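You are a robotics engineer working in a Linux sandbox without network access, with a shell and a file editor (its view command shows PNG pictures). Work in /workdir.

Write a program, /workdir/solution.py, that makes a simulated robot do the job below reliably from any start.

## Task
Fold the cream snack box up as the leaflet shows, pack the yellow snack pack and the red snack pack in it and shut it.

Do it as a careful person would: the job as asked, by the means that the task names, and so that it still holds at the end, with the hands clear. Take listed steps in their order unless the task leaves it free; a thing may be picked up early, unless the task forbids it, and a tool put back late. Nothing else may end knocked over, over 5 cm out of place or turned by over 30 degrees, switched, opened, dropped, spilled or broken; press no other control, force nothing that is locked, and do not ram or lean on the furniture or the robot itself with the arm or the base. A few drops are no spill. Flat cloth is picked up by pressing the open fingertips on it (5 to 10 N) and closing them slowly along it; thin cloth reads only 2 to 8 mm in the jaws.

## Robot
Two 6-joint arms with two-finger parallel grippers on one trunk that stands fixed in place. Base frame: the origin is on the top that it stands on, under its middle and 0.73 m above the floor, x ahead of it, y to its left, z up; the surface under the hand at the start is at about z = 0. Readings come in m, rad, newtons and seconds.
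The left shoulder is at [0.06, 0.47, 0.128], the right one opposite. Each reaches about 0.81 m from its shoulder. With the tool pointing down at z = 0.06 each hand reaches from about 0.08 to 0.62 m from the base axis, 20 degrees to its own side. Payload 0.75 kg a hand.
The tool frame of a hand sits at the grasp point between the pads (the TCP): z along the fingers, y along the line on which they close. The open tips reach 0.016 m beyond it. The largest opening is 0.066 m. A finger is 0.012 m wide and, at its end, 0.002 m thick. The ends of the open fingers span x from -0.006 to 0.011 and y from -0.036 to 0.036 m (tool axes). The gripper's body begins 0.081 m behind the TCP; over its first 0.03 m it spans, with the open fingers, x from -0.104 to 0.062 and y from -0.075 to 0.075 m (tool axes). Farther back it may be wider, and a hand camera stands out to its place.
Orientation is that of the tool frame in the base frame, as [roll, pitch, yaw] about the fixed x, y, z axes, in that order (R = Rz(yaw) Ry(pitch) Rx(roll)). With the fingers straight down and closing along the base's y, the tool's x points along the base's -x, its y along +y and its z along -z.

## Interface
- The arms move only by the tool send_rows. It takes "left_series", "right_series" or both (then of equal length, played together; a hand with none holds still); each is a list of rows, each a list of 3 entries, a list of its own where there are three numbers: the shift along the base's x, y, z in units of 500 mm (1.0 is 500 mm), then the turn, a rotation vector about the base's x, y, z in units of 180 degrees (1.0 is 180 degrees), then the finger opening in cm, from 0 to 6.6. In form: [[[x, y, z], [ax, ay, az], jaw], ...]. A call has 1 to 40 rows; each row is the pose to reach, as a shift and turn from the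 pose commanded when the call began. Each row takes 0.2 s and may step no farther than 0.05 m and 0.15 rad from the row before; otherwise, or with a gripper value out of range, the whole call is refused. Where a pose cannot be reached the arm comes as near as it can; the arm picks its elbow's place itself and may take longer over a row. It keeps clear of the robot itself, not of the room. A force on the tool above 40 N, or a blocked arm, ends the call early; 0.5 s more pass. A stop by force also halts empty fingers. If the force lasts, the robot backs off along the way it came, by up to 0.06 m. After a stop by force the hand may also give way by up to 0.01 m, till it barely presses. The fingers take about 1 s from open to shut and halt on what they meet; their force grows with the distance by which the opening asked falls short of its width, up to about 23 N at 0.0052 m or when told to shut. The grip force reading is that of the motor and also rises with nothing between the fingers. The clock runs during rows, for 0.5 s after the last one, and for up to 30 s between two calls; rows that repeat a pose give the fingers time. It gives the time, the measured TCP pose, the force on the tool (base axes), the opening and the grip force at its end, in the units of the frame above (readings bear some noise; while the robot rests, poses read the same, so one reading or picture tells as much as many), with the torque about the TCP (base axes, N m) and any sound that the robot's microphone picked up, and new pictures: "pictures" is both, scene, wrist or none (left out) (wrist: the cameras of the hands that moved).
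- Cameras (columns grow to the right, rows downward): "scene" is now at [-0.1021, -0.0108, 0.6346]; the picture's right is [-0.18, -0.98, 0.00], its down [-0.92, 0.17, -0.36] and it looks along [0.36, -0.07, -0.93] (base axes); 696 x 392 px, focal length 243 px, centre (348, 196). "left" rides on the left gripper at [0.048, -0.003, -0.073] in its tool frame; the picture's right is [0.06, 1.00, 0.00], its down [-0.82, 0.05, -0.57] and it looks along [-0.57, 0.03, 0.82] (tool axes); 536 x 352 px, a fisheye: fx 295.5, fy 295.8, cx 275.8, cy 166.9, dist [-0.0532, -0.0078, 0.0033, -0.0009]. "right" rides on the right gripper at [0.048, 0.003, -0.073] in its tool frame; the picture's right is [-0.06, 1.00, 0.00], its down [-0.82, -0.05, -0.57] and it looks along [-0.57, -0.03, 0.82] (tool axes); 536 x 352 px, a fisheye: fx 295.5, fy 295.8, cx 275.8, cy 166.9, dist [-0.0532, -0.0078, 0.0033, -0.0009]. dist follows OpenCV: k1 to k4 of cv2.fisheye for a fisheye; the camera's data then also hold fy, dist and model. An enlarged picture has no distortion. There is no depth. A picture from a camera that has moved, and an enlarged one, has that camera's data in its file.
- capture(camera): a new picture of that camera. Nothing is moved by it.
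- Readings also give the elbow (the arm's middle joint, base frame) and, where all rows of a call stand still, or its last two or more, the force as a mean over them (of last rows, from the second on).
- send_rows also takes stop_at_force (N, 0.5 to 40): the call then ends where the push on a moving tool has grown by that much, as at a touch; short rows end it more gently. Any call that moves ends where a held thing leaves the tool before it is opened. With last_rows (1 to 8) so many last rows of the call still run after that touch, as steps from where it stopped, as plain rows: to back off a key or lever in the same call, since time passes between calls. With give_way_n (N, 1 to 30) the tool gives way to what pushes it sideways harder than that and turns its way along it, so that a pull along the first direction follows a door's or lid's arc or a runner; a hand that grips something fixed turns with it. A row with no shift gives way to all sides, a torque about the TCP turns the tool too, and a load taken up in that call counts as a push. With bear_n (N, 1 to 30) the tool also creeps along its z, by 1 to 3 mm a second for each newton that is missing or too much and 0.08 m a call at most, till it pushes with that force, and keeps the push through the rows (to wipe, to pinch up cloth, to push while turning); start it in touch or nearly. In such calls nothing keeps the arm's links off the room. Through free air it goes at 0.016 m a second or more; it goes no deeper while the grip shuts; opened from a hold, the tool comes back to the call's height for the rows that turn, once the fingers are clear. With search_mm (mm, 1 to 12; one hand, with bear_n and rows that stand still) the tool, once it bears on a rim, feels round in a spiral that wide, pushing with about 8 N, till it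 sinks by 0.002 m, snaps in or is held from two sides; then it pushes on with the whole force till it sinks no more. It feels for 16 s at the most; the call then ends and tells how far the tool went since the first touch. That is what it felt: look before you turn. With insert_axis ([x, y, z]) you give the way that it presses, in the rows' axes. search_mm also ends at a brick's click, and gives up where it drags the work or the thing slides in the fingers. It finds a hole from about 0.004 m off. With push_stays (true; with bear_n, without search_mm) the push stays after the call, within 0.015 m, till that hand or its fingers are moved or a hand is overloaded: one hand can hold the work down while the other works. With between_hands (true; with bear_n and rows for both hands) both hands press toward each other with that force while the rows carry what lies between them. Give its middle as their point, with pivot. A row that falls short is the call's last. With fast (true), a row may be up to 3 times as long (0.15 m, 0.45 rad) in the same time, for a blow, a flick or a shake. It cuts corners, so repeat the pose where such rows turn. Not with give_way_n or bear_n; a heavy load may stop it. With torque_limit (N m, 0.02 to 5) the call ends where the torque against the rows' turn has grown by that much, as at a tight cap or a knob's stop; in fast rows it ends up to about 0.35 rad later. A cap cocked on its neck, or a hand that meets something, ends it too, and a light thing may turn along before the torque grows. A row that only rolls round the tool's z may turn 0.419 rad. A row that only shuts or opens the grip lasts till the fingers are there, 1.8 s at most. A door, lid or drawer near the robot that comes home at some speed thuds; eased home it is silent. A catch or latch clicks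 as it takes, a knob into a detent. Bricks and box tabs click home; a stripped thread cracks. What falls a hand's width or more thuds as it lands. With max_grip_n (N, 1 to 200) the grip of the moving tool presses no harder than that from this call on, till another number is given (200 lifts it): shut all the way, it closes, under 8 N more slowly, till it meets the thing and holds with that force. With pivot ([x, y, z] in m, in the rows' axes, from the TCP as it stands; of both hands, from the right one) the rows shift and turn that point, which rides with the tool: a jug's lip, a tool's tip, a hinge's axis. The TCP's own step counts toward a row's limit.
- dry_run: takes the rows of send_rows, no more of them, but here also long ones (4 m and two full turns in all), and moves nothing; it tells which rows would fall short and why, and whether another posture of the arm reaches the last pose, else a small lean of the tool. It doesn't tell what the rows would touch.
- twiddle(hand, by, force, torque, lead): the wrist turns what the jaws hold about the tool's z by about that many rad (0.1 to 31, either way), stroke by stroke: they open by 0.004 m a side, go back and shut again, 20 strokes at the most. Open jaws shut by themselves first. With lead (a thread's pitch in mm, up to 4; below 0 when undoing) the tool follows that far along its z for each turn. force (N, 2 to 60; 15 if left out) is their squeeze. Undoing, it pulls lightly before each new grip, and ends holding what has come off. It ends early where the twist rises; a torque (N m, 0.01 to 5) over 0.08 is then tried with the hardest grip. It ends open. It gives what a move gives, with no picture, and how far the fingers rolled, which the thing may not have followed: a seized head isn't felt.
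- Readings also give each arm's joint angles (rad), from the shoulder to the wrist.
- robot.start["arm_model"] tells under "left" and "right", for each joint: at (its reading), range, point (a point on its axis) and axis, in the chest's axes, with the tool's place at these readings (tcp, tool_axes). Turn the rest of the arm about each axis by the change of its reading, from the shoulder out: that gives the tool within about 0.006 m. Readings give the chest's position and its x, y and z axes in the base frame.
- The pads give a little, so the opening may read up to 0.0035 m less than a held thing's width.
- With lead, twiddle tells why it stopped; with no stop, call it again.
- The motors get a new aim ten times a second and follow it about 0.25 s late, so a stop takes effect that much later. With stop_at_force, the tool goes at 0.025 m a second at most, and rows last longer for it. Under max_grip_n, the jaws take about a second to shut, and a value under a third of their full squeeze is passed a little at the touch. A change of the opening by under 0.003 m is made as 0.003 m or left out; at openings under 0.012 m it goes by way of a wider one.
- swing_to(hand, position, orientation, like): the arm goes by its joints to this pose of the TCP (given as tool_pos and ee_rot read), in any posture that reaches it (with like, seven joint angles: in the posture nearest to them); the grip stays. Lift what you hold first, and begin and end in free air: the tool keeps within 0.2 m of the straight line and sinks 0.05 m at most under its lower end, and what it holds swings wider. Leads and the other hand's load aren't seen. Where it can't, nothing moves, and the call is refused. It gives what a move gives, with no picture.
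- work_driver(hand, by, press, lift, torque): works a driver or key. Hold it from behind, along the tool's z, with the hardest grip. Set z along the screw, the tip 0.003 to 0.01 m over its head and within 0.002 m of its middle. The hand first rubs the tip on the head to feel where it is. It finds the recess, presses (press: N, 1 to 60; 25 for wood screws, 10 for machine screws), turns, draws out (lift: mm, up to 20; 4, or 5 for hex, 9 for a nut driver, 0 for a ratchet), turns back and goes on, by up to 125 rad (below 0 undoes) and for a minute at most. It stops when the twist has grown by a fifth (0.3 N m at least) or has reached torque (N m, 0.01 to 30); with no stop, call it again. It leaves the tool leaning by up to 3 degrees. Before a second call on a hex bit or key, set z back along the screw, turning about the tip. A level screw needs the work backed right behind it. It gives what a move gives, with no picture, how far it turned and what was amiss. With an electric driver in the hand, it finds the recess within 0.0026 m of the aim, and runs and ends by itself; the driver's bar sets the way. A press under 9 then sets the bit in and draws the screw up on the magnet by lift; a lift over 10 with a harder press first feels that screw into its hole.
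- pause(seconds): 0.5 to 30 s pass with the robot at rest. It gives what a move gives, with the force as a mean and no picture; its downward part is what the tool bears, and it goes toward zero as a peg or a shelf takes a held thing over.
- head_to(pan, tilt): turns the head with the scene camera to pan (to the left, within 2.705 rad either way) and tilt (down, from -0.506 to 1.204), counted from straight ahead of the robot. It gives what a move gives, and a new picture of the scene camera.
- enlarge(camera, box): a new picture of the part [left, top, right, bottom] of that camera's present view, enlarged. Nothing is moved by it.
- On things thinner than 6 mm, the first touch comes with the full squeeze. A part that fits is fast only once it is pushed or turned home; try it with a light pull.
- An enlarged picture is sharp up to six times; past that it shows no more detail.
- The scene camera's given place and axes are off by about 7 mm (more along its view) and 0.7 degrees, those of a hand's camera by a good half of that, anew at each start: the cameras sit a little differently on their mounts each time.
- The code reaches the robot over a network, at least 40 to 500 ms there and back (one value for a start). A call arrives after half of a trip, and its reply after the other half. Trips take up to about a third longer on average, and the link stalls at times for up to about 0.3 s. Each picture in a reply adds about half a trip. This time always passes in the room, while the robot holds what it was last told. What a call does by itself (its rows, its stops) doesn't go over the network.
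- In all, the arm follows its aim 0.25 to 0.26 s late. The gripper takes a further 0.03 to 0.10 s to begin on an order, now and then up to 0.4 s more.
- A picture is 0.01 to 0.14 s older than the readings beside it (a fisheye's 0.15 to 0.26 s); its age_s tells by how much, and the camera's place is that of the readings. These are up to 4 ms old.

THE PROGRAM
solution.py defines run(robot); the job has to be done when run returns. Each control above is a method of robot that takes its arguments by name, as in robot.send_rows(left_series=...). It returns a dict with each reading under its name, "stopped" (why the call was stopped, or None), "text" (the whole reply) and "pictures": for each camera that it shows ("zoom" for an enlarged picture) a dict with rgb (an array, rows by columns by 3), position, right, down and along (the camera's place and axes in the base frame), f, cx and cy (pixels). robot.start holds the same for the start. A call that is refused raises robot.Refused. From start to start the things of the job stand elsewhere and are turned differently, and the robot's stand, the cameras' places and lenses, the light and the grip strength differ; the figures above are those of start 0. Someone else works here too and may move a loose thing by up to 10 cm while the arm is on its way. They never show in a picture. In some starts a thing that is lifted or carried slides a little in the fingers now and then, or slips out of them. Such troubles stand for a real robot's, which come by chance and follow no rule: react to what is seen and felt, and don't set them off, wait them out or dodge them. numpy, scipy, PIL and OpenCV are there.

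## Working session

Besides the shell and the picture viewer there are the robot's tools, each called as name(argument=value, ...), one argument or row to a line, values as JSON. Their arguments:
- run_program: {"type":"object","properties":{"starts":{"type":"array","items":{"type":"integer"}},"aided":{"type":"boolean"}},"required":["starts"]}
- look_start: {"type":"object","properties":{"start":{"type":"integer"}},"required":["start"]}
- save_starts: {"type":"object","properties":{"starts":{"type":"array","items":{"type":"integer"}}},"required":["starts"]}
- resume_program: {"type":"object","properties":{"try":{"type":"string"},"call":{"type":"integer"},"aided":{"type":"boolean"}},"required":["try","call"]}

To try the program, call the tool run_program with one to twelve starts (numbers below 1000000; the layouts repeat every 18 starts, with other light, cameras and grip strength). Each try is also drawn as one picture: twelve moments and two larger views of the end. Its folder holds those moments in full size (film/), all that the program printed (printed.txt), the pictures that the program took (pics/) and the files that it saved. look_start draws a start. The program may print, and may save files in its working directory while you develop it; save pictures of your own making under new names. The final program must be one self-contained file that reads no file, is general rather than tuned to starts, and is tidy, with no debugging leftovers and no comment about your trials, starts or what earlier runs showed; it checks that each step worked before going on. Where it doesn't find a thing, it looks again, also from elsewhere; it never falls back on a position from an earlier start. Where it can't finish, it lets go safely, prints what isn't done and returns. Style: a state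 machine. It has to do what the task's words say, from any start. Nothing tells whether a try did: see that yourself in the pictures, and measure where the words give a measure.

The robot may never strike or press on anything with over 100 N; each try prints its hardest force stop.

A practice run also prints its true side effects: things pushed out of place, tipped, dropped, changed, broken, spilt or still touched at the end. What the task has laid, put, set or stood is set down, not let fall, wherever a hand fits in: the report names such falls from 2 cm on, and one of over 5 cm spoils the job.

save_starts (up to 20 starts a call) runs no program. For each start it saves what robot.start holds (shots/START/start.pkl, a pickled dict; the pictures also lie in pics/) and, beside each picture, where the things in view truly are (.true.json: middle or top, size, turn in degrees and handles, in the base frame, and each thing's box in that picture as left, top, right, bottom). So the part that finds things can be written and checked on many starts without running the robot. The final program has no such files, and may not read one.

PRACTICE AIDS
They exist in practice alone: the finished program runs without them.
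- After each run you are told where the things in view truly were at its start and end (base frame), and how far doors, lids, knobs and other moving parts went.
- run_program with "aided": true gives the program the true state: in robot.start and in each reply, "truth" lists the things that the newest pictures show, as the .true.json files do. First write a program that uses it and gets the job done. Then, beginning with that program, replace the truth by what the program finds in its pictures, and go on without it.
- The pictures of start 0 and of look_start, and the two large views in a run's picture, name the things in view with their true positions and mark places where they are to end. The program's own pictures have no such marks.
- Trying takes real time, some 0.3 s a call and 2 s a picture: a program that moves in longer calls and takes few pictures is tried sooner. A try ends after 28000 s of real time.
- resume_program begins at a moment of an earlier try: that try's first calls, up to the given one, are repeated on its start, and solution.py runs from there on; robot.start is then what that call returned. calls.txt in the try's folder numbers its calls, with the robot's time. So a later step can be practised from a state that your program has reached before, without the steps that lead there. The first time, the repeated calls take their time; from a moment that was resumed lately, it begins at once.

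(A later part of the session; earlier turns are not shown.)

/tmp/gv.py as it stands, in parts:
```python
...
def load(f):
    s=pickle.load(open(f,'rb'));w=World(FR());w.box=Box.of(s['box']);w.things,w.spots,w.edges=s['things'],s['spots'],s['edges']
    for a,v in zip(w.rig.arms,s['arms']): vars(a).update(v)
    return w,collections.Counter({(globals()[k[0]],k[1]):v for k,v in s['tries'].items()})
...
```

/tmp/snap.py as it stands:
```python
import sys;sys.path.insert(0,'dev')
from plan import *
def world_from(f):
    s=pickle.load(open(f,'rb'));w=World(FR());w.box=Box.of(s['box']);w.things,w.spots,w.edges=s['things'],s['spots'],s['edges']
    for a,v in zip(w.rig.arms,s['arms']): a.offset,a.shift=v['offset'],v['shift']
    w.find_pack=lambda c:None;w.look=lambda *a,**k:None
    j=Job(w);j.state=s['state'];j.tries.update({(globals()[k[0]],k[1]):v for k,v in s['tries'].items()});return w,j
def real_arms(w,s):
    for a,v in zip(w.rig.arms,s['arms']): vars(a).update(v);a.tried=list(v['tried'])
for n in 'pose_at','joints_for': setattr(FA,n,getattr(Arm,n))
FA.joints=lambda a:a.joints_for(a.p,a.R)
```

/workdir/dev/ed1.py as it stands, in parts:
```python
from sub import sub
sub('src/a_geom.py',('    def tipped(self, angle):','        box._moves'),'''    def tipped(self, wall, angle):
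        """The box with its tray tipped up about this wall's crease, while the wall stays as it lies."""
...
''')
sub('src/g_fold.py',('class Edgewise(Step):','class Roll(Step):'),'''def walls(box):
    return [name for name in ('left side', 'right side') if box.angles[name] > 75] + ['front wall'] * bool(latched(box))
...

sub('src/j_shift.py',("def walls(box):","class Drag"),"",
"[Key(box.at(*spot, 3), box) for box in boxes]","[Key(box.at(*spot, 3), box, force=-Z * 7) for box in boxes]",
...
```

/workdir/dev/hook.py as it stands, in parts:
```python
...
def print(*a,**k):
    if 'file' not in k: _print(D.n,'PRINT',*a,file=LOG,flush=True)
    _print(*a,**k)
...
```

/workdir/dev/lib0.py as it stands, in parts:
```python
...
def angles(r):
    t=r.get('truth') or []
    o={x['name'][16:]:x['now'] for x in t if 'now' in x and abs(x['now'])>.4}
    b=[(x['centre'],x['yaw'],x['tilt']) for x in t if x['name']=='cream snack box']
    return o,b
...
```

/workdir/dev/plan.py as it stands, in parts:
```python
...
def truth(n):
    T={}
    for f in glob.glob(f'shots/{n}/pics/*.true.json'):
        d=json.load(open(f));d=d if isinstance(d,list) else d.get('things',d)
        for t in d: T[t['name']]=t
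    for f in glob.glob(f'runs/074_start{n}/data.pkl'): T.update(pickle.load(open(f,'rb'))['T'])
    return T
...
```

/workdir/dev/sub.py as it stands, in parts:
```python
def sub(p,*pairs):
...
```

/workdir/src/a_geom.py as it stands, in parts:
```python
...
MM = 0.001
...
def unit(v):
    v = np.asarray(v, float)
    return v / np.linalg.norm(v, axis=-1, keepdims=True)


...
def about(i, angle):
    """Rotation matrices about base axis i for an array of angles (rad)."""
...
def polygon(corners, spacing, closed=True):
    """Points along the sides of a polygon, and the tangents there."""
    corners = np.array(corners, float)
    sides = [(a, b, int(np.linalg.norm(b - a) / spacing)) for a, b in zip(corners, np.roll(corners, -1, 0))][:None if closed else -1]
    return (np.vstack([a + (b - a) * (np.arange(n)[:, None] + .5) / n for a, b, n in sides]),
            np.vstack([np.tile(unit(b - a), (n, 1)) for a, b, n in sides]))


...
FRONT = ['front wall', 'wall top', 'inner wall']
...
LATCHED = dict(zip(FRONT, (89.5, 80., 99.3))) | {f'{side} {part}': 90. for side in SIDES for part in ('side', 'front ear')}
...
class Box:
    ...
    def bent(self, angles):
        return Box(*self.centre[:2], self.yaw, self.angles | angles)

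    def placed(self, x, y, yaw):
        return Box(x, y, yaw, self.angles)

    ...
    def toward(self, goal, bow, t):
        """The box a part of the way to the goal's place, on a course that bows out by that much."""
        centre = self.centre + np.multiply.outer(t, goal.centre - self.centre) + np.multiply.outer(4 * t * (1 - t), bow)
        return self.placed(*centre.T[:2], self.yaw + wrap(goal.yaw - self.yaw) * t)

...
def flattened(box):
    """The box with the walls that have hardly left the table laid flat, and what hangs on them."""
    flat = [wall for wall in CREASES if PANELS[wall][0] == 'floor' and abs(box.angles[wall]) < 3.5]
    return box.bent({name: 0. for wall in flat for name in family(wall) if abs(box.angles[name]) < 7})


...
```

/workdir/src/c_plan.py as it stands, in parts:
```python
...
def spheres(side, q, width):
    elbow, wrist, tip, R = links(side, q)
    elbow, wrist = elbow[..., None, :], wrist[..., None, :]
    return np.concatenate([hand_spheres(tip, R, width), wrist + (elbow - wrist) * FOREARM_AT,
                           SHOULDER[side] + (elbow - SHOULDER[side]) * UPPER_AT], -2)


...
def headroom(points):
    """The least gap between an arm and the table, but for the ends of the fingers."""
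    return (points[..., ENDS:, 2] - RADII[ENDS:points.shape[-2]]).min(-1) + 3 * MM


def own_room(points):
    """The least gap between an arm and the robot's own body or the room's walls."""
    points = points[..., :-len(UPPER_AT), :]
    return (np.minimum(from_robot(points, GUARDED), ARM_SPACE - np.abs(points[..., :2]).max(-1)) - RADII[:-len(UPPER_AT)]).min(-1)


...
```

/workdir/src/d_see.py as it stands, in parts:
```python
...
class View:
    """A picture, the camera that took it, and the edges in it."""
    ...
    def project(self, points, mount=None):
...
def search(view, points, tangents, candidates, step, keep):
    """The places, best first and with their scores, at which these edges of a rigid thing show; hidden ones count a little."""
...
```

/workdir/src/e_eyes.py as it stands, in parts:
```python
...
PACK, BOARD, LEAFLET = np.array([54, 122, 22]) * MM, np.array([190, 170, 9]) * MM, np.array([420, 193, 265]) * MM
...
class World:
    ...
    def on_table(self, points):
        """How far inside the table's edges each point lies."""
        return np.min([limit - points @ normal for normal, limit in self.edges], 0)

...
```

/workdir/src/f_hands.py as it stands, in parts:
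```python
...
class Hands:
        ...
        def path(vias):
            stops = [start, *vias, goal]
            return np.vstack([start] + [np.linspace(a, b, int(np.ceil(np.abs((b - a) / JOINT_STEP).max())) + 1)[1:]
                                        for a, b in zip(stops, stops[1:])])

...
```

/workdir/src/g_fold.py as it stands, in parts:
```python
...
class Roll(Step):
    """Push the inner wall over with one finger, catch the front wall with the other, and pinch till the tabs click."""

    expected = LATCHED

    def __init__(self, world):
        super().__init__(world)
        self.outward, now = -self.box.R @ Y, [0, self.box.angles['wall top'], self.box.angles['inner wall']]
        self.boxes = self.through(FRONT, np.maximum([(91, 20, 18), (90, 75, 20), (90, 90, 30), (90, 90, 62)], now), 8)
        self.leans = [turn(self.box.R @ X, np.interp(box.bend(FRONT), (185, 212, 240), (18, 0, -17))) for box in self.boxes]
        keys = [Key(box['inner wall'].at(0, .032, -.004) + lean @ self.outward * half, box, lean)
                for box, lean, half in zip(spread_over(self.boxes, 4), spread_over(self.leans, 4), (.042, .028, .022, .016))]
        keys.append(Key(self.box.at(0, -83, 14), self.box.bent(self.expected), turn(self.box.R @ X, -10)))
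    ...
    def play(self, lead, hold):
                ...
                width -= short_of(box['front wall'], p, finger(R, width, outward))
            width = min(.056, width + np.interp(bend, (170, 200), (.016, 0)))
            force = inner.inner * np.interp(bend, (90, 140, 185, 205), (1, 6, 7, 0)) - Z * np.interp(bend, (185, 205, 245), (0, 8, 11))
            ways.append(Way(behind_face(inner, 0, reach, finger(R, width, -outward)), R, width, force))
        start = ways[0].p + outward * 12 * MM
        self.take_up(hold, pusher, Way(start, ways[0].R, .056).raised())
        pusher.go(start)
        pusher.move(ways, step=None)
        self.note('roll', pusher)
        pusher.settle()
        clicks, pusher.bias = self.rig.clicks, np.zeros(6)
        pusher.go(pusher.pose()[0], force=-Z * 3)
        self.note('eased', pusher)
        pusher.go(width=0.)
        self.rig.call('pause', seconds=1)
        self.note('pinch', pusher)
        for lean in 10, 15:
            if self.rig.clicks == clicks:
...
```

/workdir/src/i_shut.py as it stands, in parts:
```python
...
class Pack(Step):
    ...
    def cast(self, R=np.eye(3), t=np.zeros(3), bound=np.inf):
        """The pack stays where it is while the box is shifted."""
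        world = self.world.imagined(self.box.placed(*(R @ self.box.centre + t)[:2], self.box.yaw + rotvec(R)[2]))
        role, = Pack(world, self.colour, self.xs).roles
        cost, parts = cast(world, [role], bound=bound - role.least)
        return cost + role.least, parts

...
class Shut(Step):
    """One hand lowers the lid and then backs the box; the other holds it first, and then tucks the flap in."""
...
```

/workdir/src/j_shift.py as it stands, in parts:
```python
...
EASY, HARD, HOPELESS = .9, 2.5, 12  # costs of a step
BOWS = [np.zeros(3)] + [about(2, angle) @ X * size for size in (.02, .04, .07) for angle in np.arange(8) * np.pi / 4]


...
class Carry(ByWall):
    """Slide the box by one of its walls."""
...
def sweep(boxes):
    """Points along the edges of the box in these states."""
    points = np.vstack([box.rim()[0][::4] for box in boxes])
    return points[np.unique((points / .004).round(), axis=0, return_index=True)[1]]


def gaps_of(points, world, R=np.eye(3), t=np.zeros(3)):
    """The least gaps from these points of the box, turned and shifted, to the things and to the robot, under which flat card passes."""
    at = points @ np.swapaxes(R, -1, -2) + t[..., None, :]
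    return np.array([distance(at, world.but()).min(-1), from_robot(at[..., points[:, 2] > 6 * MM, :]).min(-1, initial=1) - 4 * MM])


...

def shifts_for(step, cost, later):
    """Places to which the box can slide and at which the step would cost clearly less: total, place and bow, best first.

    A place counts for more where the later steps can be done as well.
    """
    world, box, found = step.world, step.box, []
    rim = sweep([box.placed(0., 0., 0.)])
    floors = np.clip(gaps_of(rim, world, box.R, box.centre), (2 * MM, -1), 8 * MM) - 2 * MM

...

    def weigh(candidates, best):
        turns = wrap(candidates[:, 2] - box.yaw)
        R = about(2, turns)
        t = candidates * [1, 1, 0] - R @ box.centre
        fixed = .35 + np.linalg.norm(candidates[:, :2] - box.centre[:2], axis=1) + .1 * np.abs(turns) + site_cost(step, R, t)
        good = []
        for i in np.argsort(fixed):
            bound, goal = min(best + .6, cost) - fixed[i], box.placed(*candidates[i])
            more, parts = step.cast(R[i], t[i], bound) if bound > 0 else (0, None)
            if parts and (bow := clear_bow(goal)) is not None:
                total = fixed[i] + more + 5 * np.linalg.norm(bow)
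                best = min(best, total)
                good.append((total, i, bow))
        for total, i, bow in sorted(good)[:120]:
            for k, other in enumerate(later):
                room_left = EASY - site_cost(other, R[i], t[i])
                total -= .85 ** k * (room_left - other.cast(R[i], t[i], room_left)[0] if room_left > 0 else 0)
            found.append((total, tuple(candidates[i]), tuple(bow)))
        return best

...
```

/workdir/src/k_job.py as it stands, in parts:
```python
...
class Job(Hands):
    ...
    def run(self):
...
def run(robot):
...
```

View /workdir/runs/086_start22/film.png

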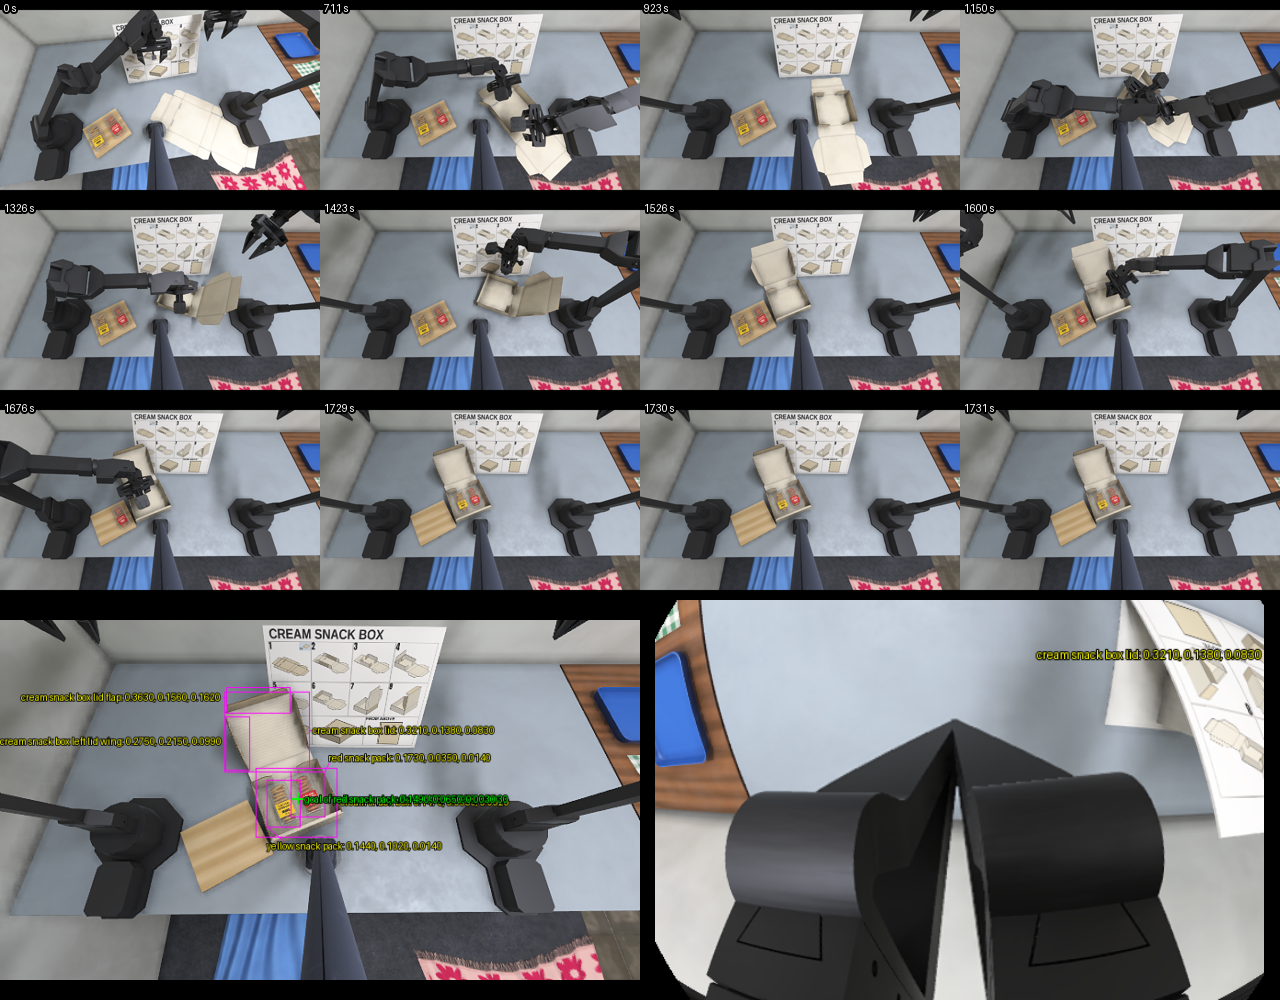

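```bash
cd /workdir; export OMP_NUM_THREADS=1 OPENBLAS_NUM_THREADS=1; PYTHONPATH=dev python - <<'E'
from sub import sub
sub('src/j_shift.py',"""BOWS = [np.zeros(3)] + [about(2, angle) @ X * size for size in (.02, .04, .07) for angle in np.arange(8) * np.pi / 4]
""","""BOWS = np.array([np.zeros(3)] + [about(2, angle) @ X * size for size in (.02, .04, .07) for angle in np.arange(8) * np.pi / 4])
GRAZES = {0.: 0., .01: 2., .02: 5.}  # by how much a box that is hemmed in may brush what stands round it, and the cost of that
""",
('def shifts_for',"    def weigh("),'''def course_to(goal, world, most):
    """The cost and the bow of the clearest course along which the box slides to the goal, if that costs less than `most`."""
    box = world.box
    rim = sweep([box.placed(0., 0., 0.)])
    floors = np.clip(gaps_of(rim, world, box.R, box.centre), (2 * MM, -1), 8 * MM) - 2 * MM
    for (graze, cost), bow in itertools.product(GRAZES.items(), BOWS):
        cost += 5 * np.linalg.norm(bow)
        if cost >= most:
            break
        course = box.toward(goal, bow, np.linspace(.1, 1, 10))
        gaps = gaps_of(rim - graze * unit(rim * [1, 1, 0]), world, course.R, course.centre).min(1)
        if all(gaps > floors + (0, graze / 2)) and world.on_table(course.centre).min() > .06:
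            return cost, bow
    return np.inf, None


def shifts_for(step, cost, later):
    """Places to which the box can slide and at which the step would cost clearly less: total, place and bow, best first.

    A place counts for more where the later steps can be done as well.
    """
    box, found = step.box, []

''',
("            if parts and (bow :=","        for total, i, bow in"),"""            effort, bow = course_to(goal, step.world, bound - more) if parts else (np.inf, None)
            if effort < np.inf:
                good.append((fixed[i] + more + effort, i, bow))
                best = min(best, good[-1][0])
""")
sub('src/a_geom.py',"abs(box.angles[wall]) < 3.5]","box.angles[wall] < 3.5]")
sub('src/g_fold.py',"    expected = LATCHED\n","    expected, sprung_back = LATCHED, dict(zip(FRONT, (52, 55, 45)))\n",
"        self.note('roll', pusher)\n","        self.world.box = self.box.bent(self.sprung_back)\n        self.note('roll', pusher)\n")
E
cat > /tmp/s22.py <<'E'
import sys;sys.path.insert(0,'/tmp')
from snap import *
for f in '0665','0692','0712','0764':
    w,j=world_from('runs/086_start22/snap%s.pkl'%f);t=time.time()
    try:
        print(f,end=' ');j.run()
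    except GiveUp as e: print('GIVEUP',e)
    print('%.0fs'%(time.time()-t))
E
python /tmp/s22.py &
python - <<'E'
import sys;sys.path.insert(0,'/tmp')
from snap import *
w,j=world_from('runs/086_start52/snap0758.pkl');st=Shut(w);c,parts=st.cast()
for p in parts:
    at=spheres(p.arm.side,p.q,.01);print(p.arm.side,p.label,np.degrees(p.q).round(),'own',own_room(at),'head',headroom(at))
E
wait
```

```text
left None [-43.  35.  84. -58.  76.  86.] own 0.18855602745237685 head 0.07364591578090571
right left [123.   7. 134. -63.  50. -53.] own 0.06812762639247566 head 0.044655978272951785
right None [ 96.  -7. 109. -11.  93. -36.] own 0.06158577127588445 head 0.22069766688395565
0665 CrLWl2.7 [3.4>159,-139,209] TwPr0.3 Payl0.8 [5.3>145,-99,129] Parl0.2 ShLr0.3 PrLr0.0 23s
0692 [3.4>159,-139,209] TwPr0.3 Payl0.8 [5.4>145,-99,128] Parl0.2 ShLr0.2 PrLr0.0 21s
0712 Payl2.8 Parl2.5 [24.3>194,85,332b20] [9.7>180,-114,356b20] ShLl0.6 PrLr0.0 82s
0764 ShL?24.7 GIVEUP the hands cannot get at the box
54s
```

```bash
cd /workdir; export OMP_NUM_THREADS=1 OPENBLAS_NUM_THREADS=1; cat > /tmp/s22b.py <<'E'
import sys;sys.path.insert(0,'/tmp')
from snap import *
w,j=world_from('runs/086_start22/snap0764.pkl');st=Shut(w);t=time.time()
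sh=shifts_for(st,24.7,[]);print(len(sh),time.time()-t)
for t,g,b in sh[:8]: print(round(t,1),g.centre*1e3,np.degrees(g.yaw),b*1e3,Carry(w,g,b).cast()[0])
box=w.box;rim=sweep([box.placed(0.,0.,0.)])
print({k:round(v) for k,v in box.angles.items()})
for p in (.159,-.139,209),(.194,.085,332),(.18,.115,224),(.169,-.114,319),(.18,.0,240),(.17,-.03,260):
    g=box.placed(p[0],p[1],np.radians(p[2]));print(p,course_to(g,w,99))
    for graze in 0,.02:
        G=[]
        for bow in BOWS:
            c=box.toward(g,bow,np.linspace(.1,1,10));G.append(gaps_of(rim-graze*unit(rim*[1,1,0]),w,c.R,c.centre).min(1))
        G=np.array(G)*1e3;print('   ',G[np.argsort(-G.min(1))[:3]].ravel())
E
python /tmp/s22b.py
```

```text
0 56.1175012588501
{'front wall': 90, 'wall top': 80, 'inner wall': 99, 'back wall': 25, 'lid': 24, 'lid flap': 67, 'left side': 90, 'left front ear': 90, 'left back ear': 86, 'left lid wing': 90, 'right side': 90, 'right front ear': 90, 'right back ear': 86, 'right lid wing': 100}
(0.159, -0.139, 209) (inf, None)
    [-2.8 13.5 -2.8  3.1 -2.9 -1.5]
    [-2.6 47.6 -2.7  6.7 -2.8 16.7]
(0.194, 0.085, 332) (inf, None)
    [-2.7 22.  -2.9 13.4 -3.   9.7]
    [-0.4 28.4 -1.8 36.3 -2.1 42. ]
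(0.18, 0.115, 224) (inf, None)
    [-5.1  1.2 -5.1 20.5 -5.1 18.6]
    [-2.4  2.8 -2.7 11.  -2.8 19.7]
(0.169, -0.114, 319) (inf, None)
    [-2.8 -2.5 -3.   1.1 -7.1 12.3]
    [-2.6 20.8 -2.8 14.2 -2.8 30.2]
(0.18, 0.0, 240) (inf, None)
    [-3.1 11.7 -3.1 12.3 -3.1 11.6]
    [-2.7 26.  -2.8 26.  -2.8  6.6]
(0.17, -0.03, 260) (inf, None)
    [-2.7 16.5 -2.7  9.6 -2.8 16.1]
    [-2.4 34.1 -2.4 36.2 -2.8 32.1]
```

```bash
cd /workdir; python - <<'E'
import glob,pickle,cv2,numpy as np
for f in sorted(glob.glob('runs/086_start22/look0[67]*.pkl'))[-6:]:
    d=pickle.load(open(f,'rb'));T=d['T'];print(f[-8:-4],T['box leaflet']['centre'],T['box leaflet']['yaw'],T['box leaflet'].get('size'),T['cream snack box']['centre'])
ims=[cv2.imdecode(pickle.load(open('runs/086_start22/look%s.pkl'%n,'rb'))['png'],1)[...,::-1] for n in('0665','0708')]
cv2.imwrite('pics/a.png',np.hstack([cv2.resize(i,(int(i.shape[1]*520/i.shape[0]),520)) for i in ims]))
E
```

```text
0651 [0.409, -0.081, 0.133] -87.0 [0.42, 0.193, 0.265] [0.146, -0.097, 0.002]
0665 [0.409, -0.081, 0.133] -87.0 [0.42, 0.193, 0.265] [0.149, 0.064, 0.002]
0692 [0.409, -0.081, 0.133] -87.0 [0.42, 0.193, 0.265] [0.147, 0.065, 0.002]
0708 [0.409, -0.081, 0.133] -87.0 [0.42, 0.193, 0.265] [0.147, 0.065, 0.002]
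0733 [0.409, -0.081, 0.133] -87.0 [0.42, 0.193, 0.265] [0.147, 0.065, 0.002]
0756 [0.409, -0.081, 0.133] -87.0 [0.42, 0.193, 0.265] [0.147, 0.065, 0.002]
```

View /workdir/pics/a.png

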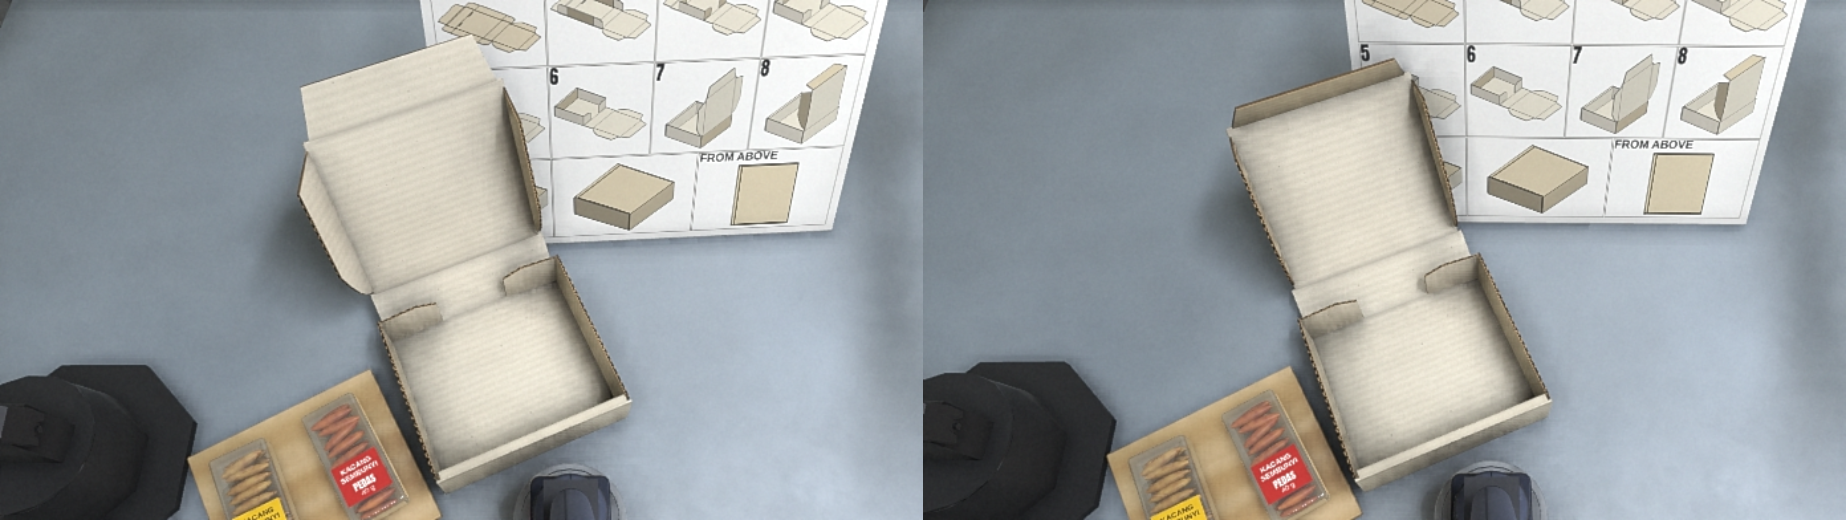

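```bash
cd /workdir; export OMP_NUM_THREADS=1; python - <<'E'
import sys;sys.path.insert(0,'dev')
from plan import *
out=[]
for n in 0,4:
    s=pickle.load(open(f'shots/{n}/start.pkl','rb'));T=truth(n)['box leaflet'];print(T)
    v=View(s['pictures']['scene']);im=cv2.resize(v.rgb,None,fx=2,fy=2,interpolation=cv2.INTER_CUBIC);c=np.r_[T['centre'][:2],0];R=about(2,np.radians(T['yaw']))
    for col,top in((255,0,0),0),((0,200,0),.5):
        P=np.array([(-.5,-.5,0),(-.5,top,1),(.5,top,1),(.5,-.5,0)])*LEAFLET@R.T+c;u=(v.project(P)+.5+.5j)*2
        cv2.polylines(im,[np.int32(np.c_[u.real,u.imag])],True,col,1)
    out.append(im[:420,560:1260])
cv2.imwrite('pics/a.png',np.hstack(out)[...,::-1])
E
```

```text
{'name': 'box leaflet', 'centre': [0.458, -0.204, 0.133], 'size': [0.42, 0.193, 0.265], 'yaw': -92.0, 'tilt': 0, 'foot_top_z': [0.0, 0.265], 'box': [-2, 63, 265, 378]}
{'name': 'box leaflet', 'centre': [0.409, -0.081, 0.133], 'size': [0.42, 0.193, 0.265], 'yaw': -87.0, 'tilt': 0, 'foot_top_z': [0.0, 0.265]}
```

View /workdir/pics/a.png

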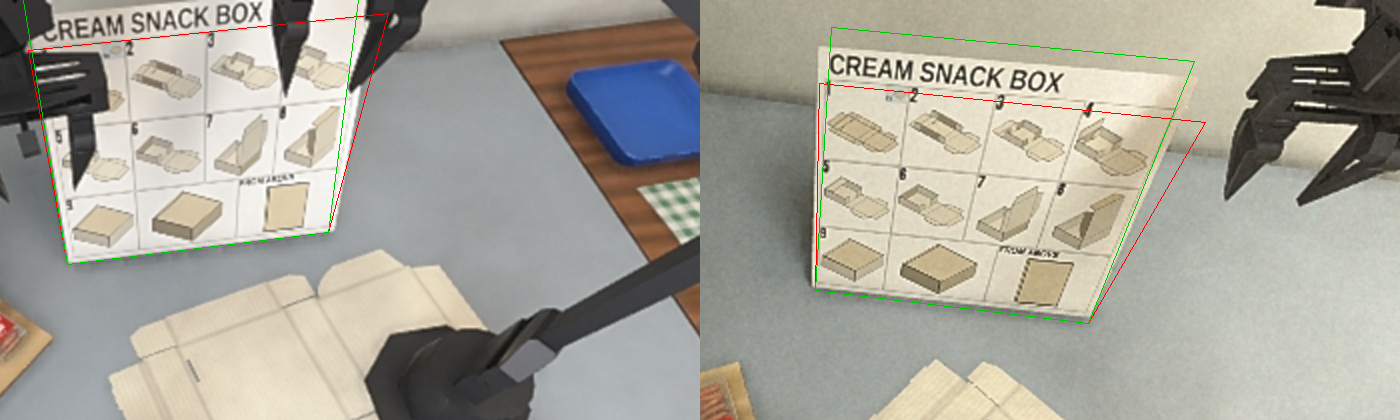

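```bash
cd /workdir; export OMP_NUM_THREADS=1; python - <<'E'
import sys;sys.path.insert(0,'dev')
from plan import *
tops=np.arange(0,.51,.04);S=[]
for n in range(18):
    T=truth(n).get('box leaflet')
    if not T or n in(5,8,14): continue
    s=pickle.load(open(f'shots/{n}/start.pkl','rb'));v=View(s['pictures']['scene']);pl=np.r_[T['centre'][:2],np.radians(T['yaw'])]
    if np.sin(pl[2])>0: pl[2]+=np.pi
    sc=[search(v,*polygon(np.array([(-.5,t,1),(-.5,-.5,0),(.5,-.5,0),(.5,t,1)])*LEAFLET,.012),pl[None],.008,1)[0] for t in tops]
    k=np.argmax([a for a,_ in sc]);S.append([a for a,_ in sc]);print(n,T['size'],tops[k].round(2),round(sc[k][0],2),round(sc[0][0],2),((sc[k][1]-pl)*1e3).round())
print(tops*100);print(np.mean(S,0)*100)
E
```

```text
0 [0.42, 0.193, 0.265] 0.24 0.7 0.63 [-1. -3.  0.]
1 [0.42, 0.193, 0.265] 0.24 0.78 0.65 [ 5.  3. 24.]
2 [0.42, 0.193, 0.265] 0.32 0.72 0.61 [  7. -10.   6.]
3 [0.42, 0.193, 0.265] 0.04 0.71 0.69 [  9. -11.   6.]
4 [0.42, 0.193, 0.265] 0.32 0.8 0.64 [ 5.  9. 18.]
6 [0.42, 0.193, 0.265] 0.28 0.61 0.57 [  8.  -5. -12.]
7 [0.42, 0.193, 0.265] 0.24 0.71 0.66 [12.  3.  0.]
9 [0.42, 0.193, 0.265] 0.16 0.7 0.59 [ 2. -7. 12.]
10 [0.42, 0.193, 0.265] 0.24 0.75 0.66 [-9.  6.  6.]
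11 [0.42, 0.193, 0.265] 0.2 0.64 0.57 [ -5. -14.  18.]
12 [0.42, 0.193, 0.265] 0.24 0.78 0.7 [-3.  8.  6.]
13 [0.42, 0.193, 0.265] 0.24 0.82 0.69 [ 5. 10. 18.]
15 [0.42, 0.193, 0.265] 0.2 0.71 0.66 [ 3. -1. -6.]
16 [0.42, 0.193, 0.265] 0.28 0.85 0.71 [-1. -8.  0.]
17 [0.42, 0.193, 0.265] 0.24 0.73 0.67 [ -4.  -5. -12.]
[ 0.  4.  8. 12. 16. 20. 24. 28. 32. 36. 40. 44. 48.]
[64.6 64.5 62.1 62.2 64.3 68.9 71.5 70.3 67.3 65.1 63.2 59.5 56.7]
```

```bash
cd /workdir; wc -l src/*.py; ls; ls dev; cat mk.sh; grep -n "leaflet" -i src/*.py dev/*.py
```

```text
   295 src/a_geom.py
   180 src/b_rig.py
   218 src/c_plan.py
   268 src/d_see.py
   347 src/e_eyes.py
   206 src/f_hands.py
   234 src/g_fold.py
    96 src/h_lid.py
   217 src/i_shut.py
   129 src/j_shift.py
   248 src/k_job.py
  2438 total
cv.sh
dev
geo.py
last.sh
lg.sh
lq.sh
mk.sh
old
ortho.py
pics
runs
sheet.py
shots
solution.py
src
start0
c1.py
c2.py
e1.py
e10.py
e11.py
e12.py
e13.py
e14.py
e15.py
e16.py
e17.py
e18.py
e19.py
e2.py
e20.py
e21.py
e22.py
e23.py
e24.py
e25.py
e26.py
e27.py
e28.py
e29.py
e3.py
e30.py
e31.py
e32.py
e33.py
e34.py
e35.py
e36.py
e37.py
e38.py
e39.py
e4.py
e40.py
e5.py
e6.py
e7.py
e8.py
e9.py
ed1.py
f1.py
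fit24.pkl
fit6.pkl
g1.py
g2.py
g3.py
hook.py
kin.py
lay.py
lib0.py
lib1.py
lib2.py
lk.py
log.txt
map_CrLW.pkl
map_EaLF.pkl
map_RaP.pkl
map_RaRS.pkl
map_RoI.pkl
map_Sh.pkl
map_TwLW.pkl
map_TwP.pkl
maps.py
o1.py
o2.py
o3.py
off.py
pk.py
plan.py
pp.py
reg.py
smoke.py
sub.py
t1.py
t2.py
t3.py
t4.py
t5.py
t6.py
t7.py
t8.py
t9.py
v1.py
v2.py
v3.py
v4.py
v5.py
vis0.py
why.py
#!/bin/bash
# mk.sh 'python lines' [snapshot file]
cd /workdir; cat src/[a-y]_*.py dev/hook.py > solution.py; echo "$1" >> solution.py
[ -n "$2" ] && echo "D.snap='$(base64 -w0 $2)'" >> solution.py
python -c "import ast;ast.parse(open('solution.py').read())"
src/e_eyes.py:5:PACK, BOARD, LEAFLET = np.array([54, 122, 22]) * MM, np.array([190, 170, 9]) * MM, np.array([420, 193, 265]) * MM
src/e_eyes.py:12:          'leaflet': polygon(np.array([(-.5, -.05, .9), (-.5, -.5, 0), (.5, -.5, 0), (.5, -.05, .9)]) * LEAFLET, .012, False),
src/e_eyes.py:20:    slope, size = np.degrees(np.arctan2(LEAFLET[1] / 2, LEAFLET[2])), np.array([LEAFLET[0], 6 * MM, np.hypot(LEAFLET[1] / 2, LEAFLET[2])])
src/e_eyes.py:21:    return [(centre + R @ (LEAFLET * [0, s / 4, .5]), R @ turn(X, s * slope), size / 2) for s in (1, -1)] + [(centre, R, LEAFLET * [.5, .5, .04])]
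src/e_eyes.py:188:        self.find_thing('leaflet', places(np.arange(.25, .65, .012), np.arange(-.55, .55, .012), np.radians(np.arange(-130, -49, 4))))
src/e_eyes.py:189:        if 'leaflet' not in self.things:
dev/hook.py:95:    for k,n in(('box leaflet','leaflet'),('small board','board'),('red snack pack','red'),('yellow snack pack','yellow')):
dev/lay.py:17:    for k,col in(('small board',(0,0,0)),('yellow snack pack',(0,190,220)),('red snack pack',(0,0,220)),('box leaflet',(200,0,0))):
dev/lay.py:21:    print(n,b['centre'][:2],b['yaw'],*[(th[k]['centre'][:2],th[k]['yaw']) for k in('small board','box leaflet') if k in th])
dev/maps.py:3:w=world_of(6);w.things={'leaflet':solids_of('leaflet',np.array([.46,-.2,-np.pi/2]))}
dev/plan.py:22:    for k,nm in(('box leaflet','leaflet'),('small board','board')):
dev/v1.py:16:    l=col(np.array(T['box leaflet']['centre'])+np.random.randn(30,3)*[0,.08,0]+[-.07,0,-.06]) if 'box leaflet' in T else tab
dev/v4.py:13:    s=w.find_thing(v,'leaflet',places(np.arange(.25,.65,.012),np.arange(-.55,.55,.012),np.radians(np.arange(-130,-49,4))));L=T.get('box leaflet')
dev/v4.py:14:    o+=['leaf %.2f'%s,(w.spots['leaflet']-np.r_[L['centre'][:2],np.radians(L['yaw'])])*[1e3,1e3,57] if L and 'leaflet' in w.spots else '']
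dev/v5.py:13:    for k,nm,C in ('box leaflet','leaflet',places(np.arange(.25, .65, .012), np.arange(-.55, .55, .012), np.radians(np.arange(-130, -49, 4)))),('small board','board',places(c[0]+near,c[1]+near,np.radians(np.arange(0,180,5)))):
```

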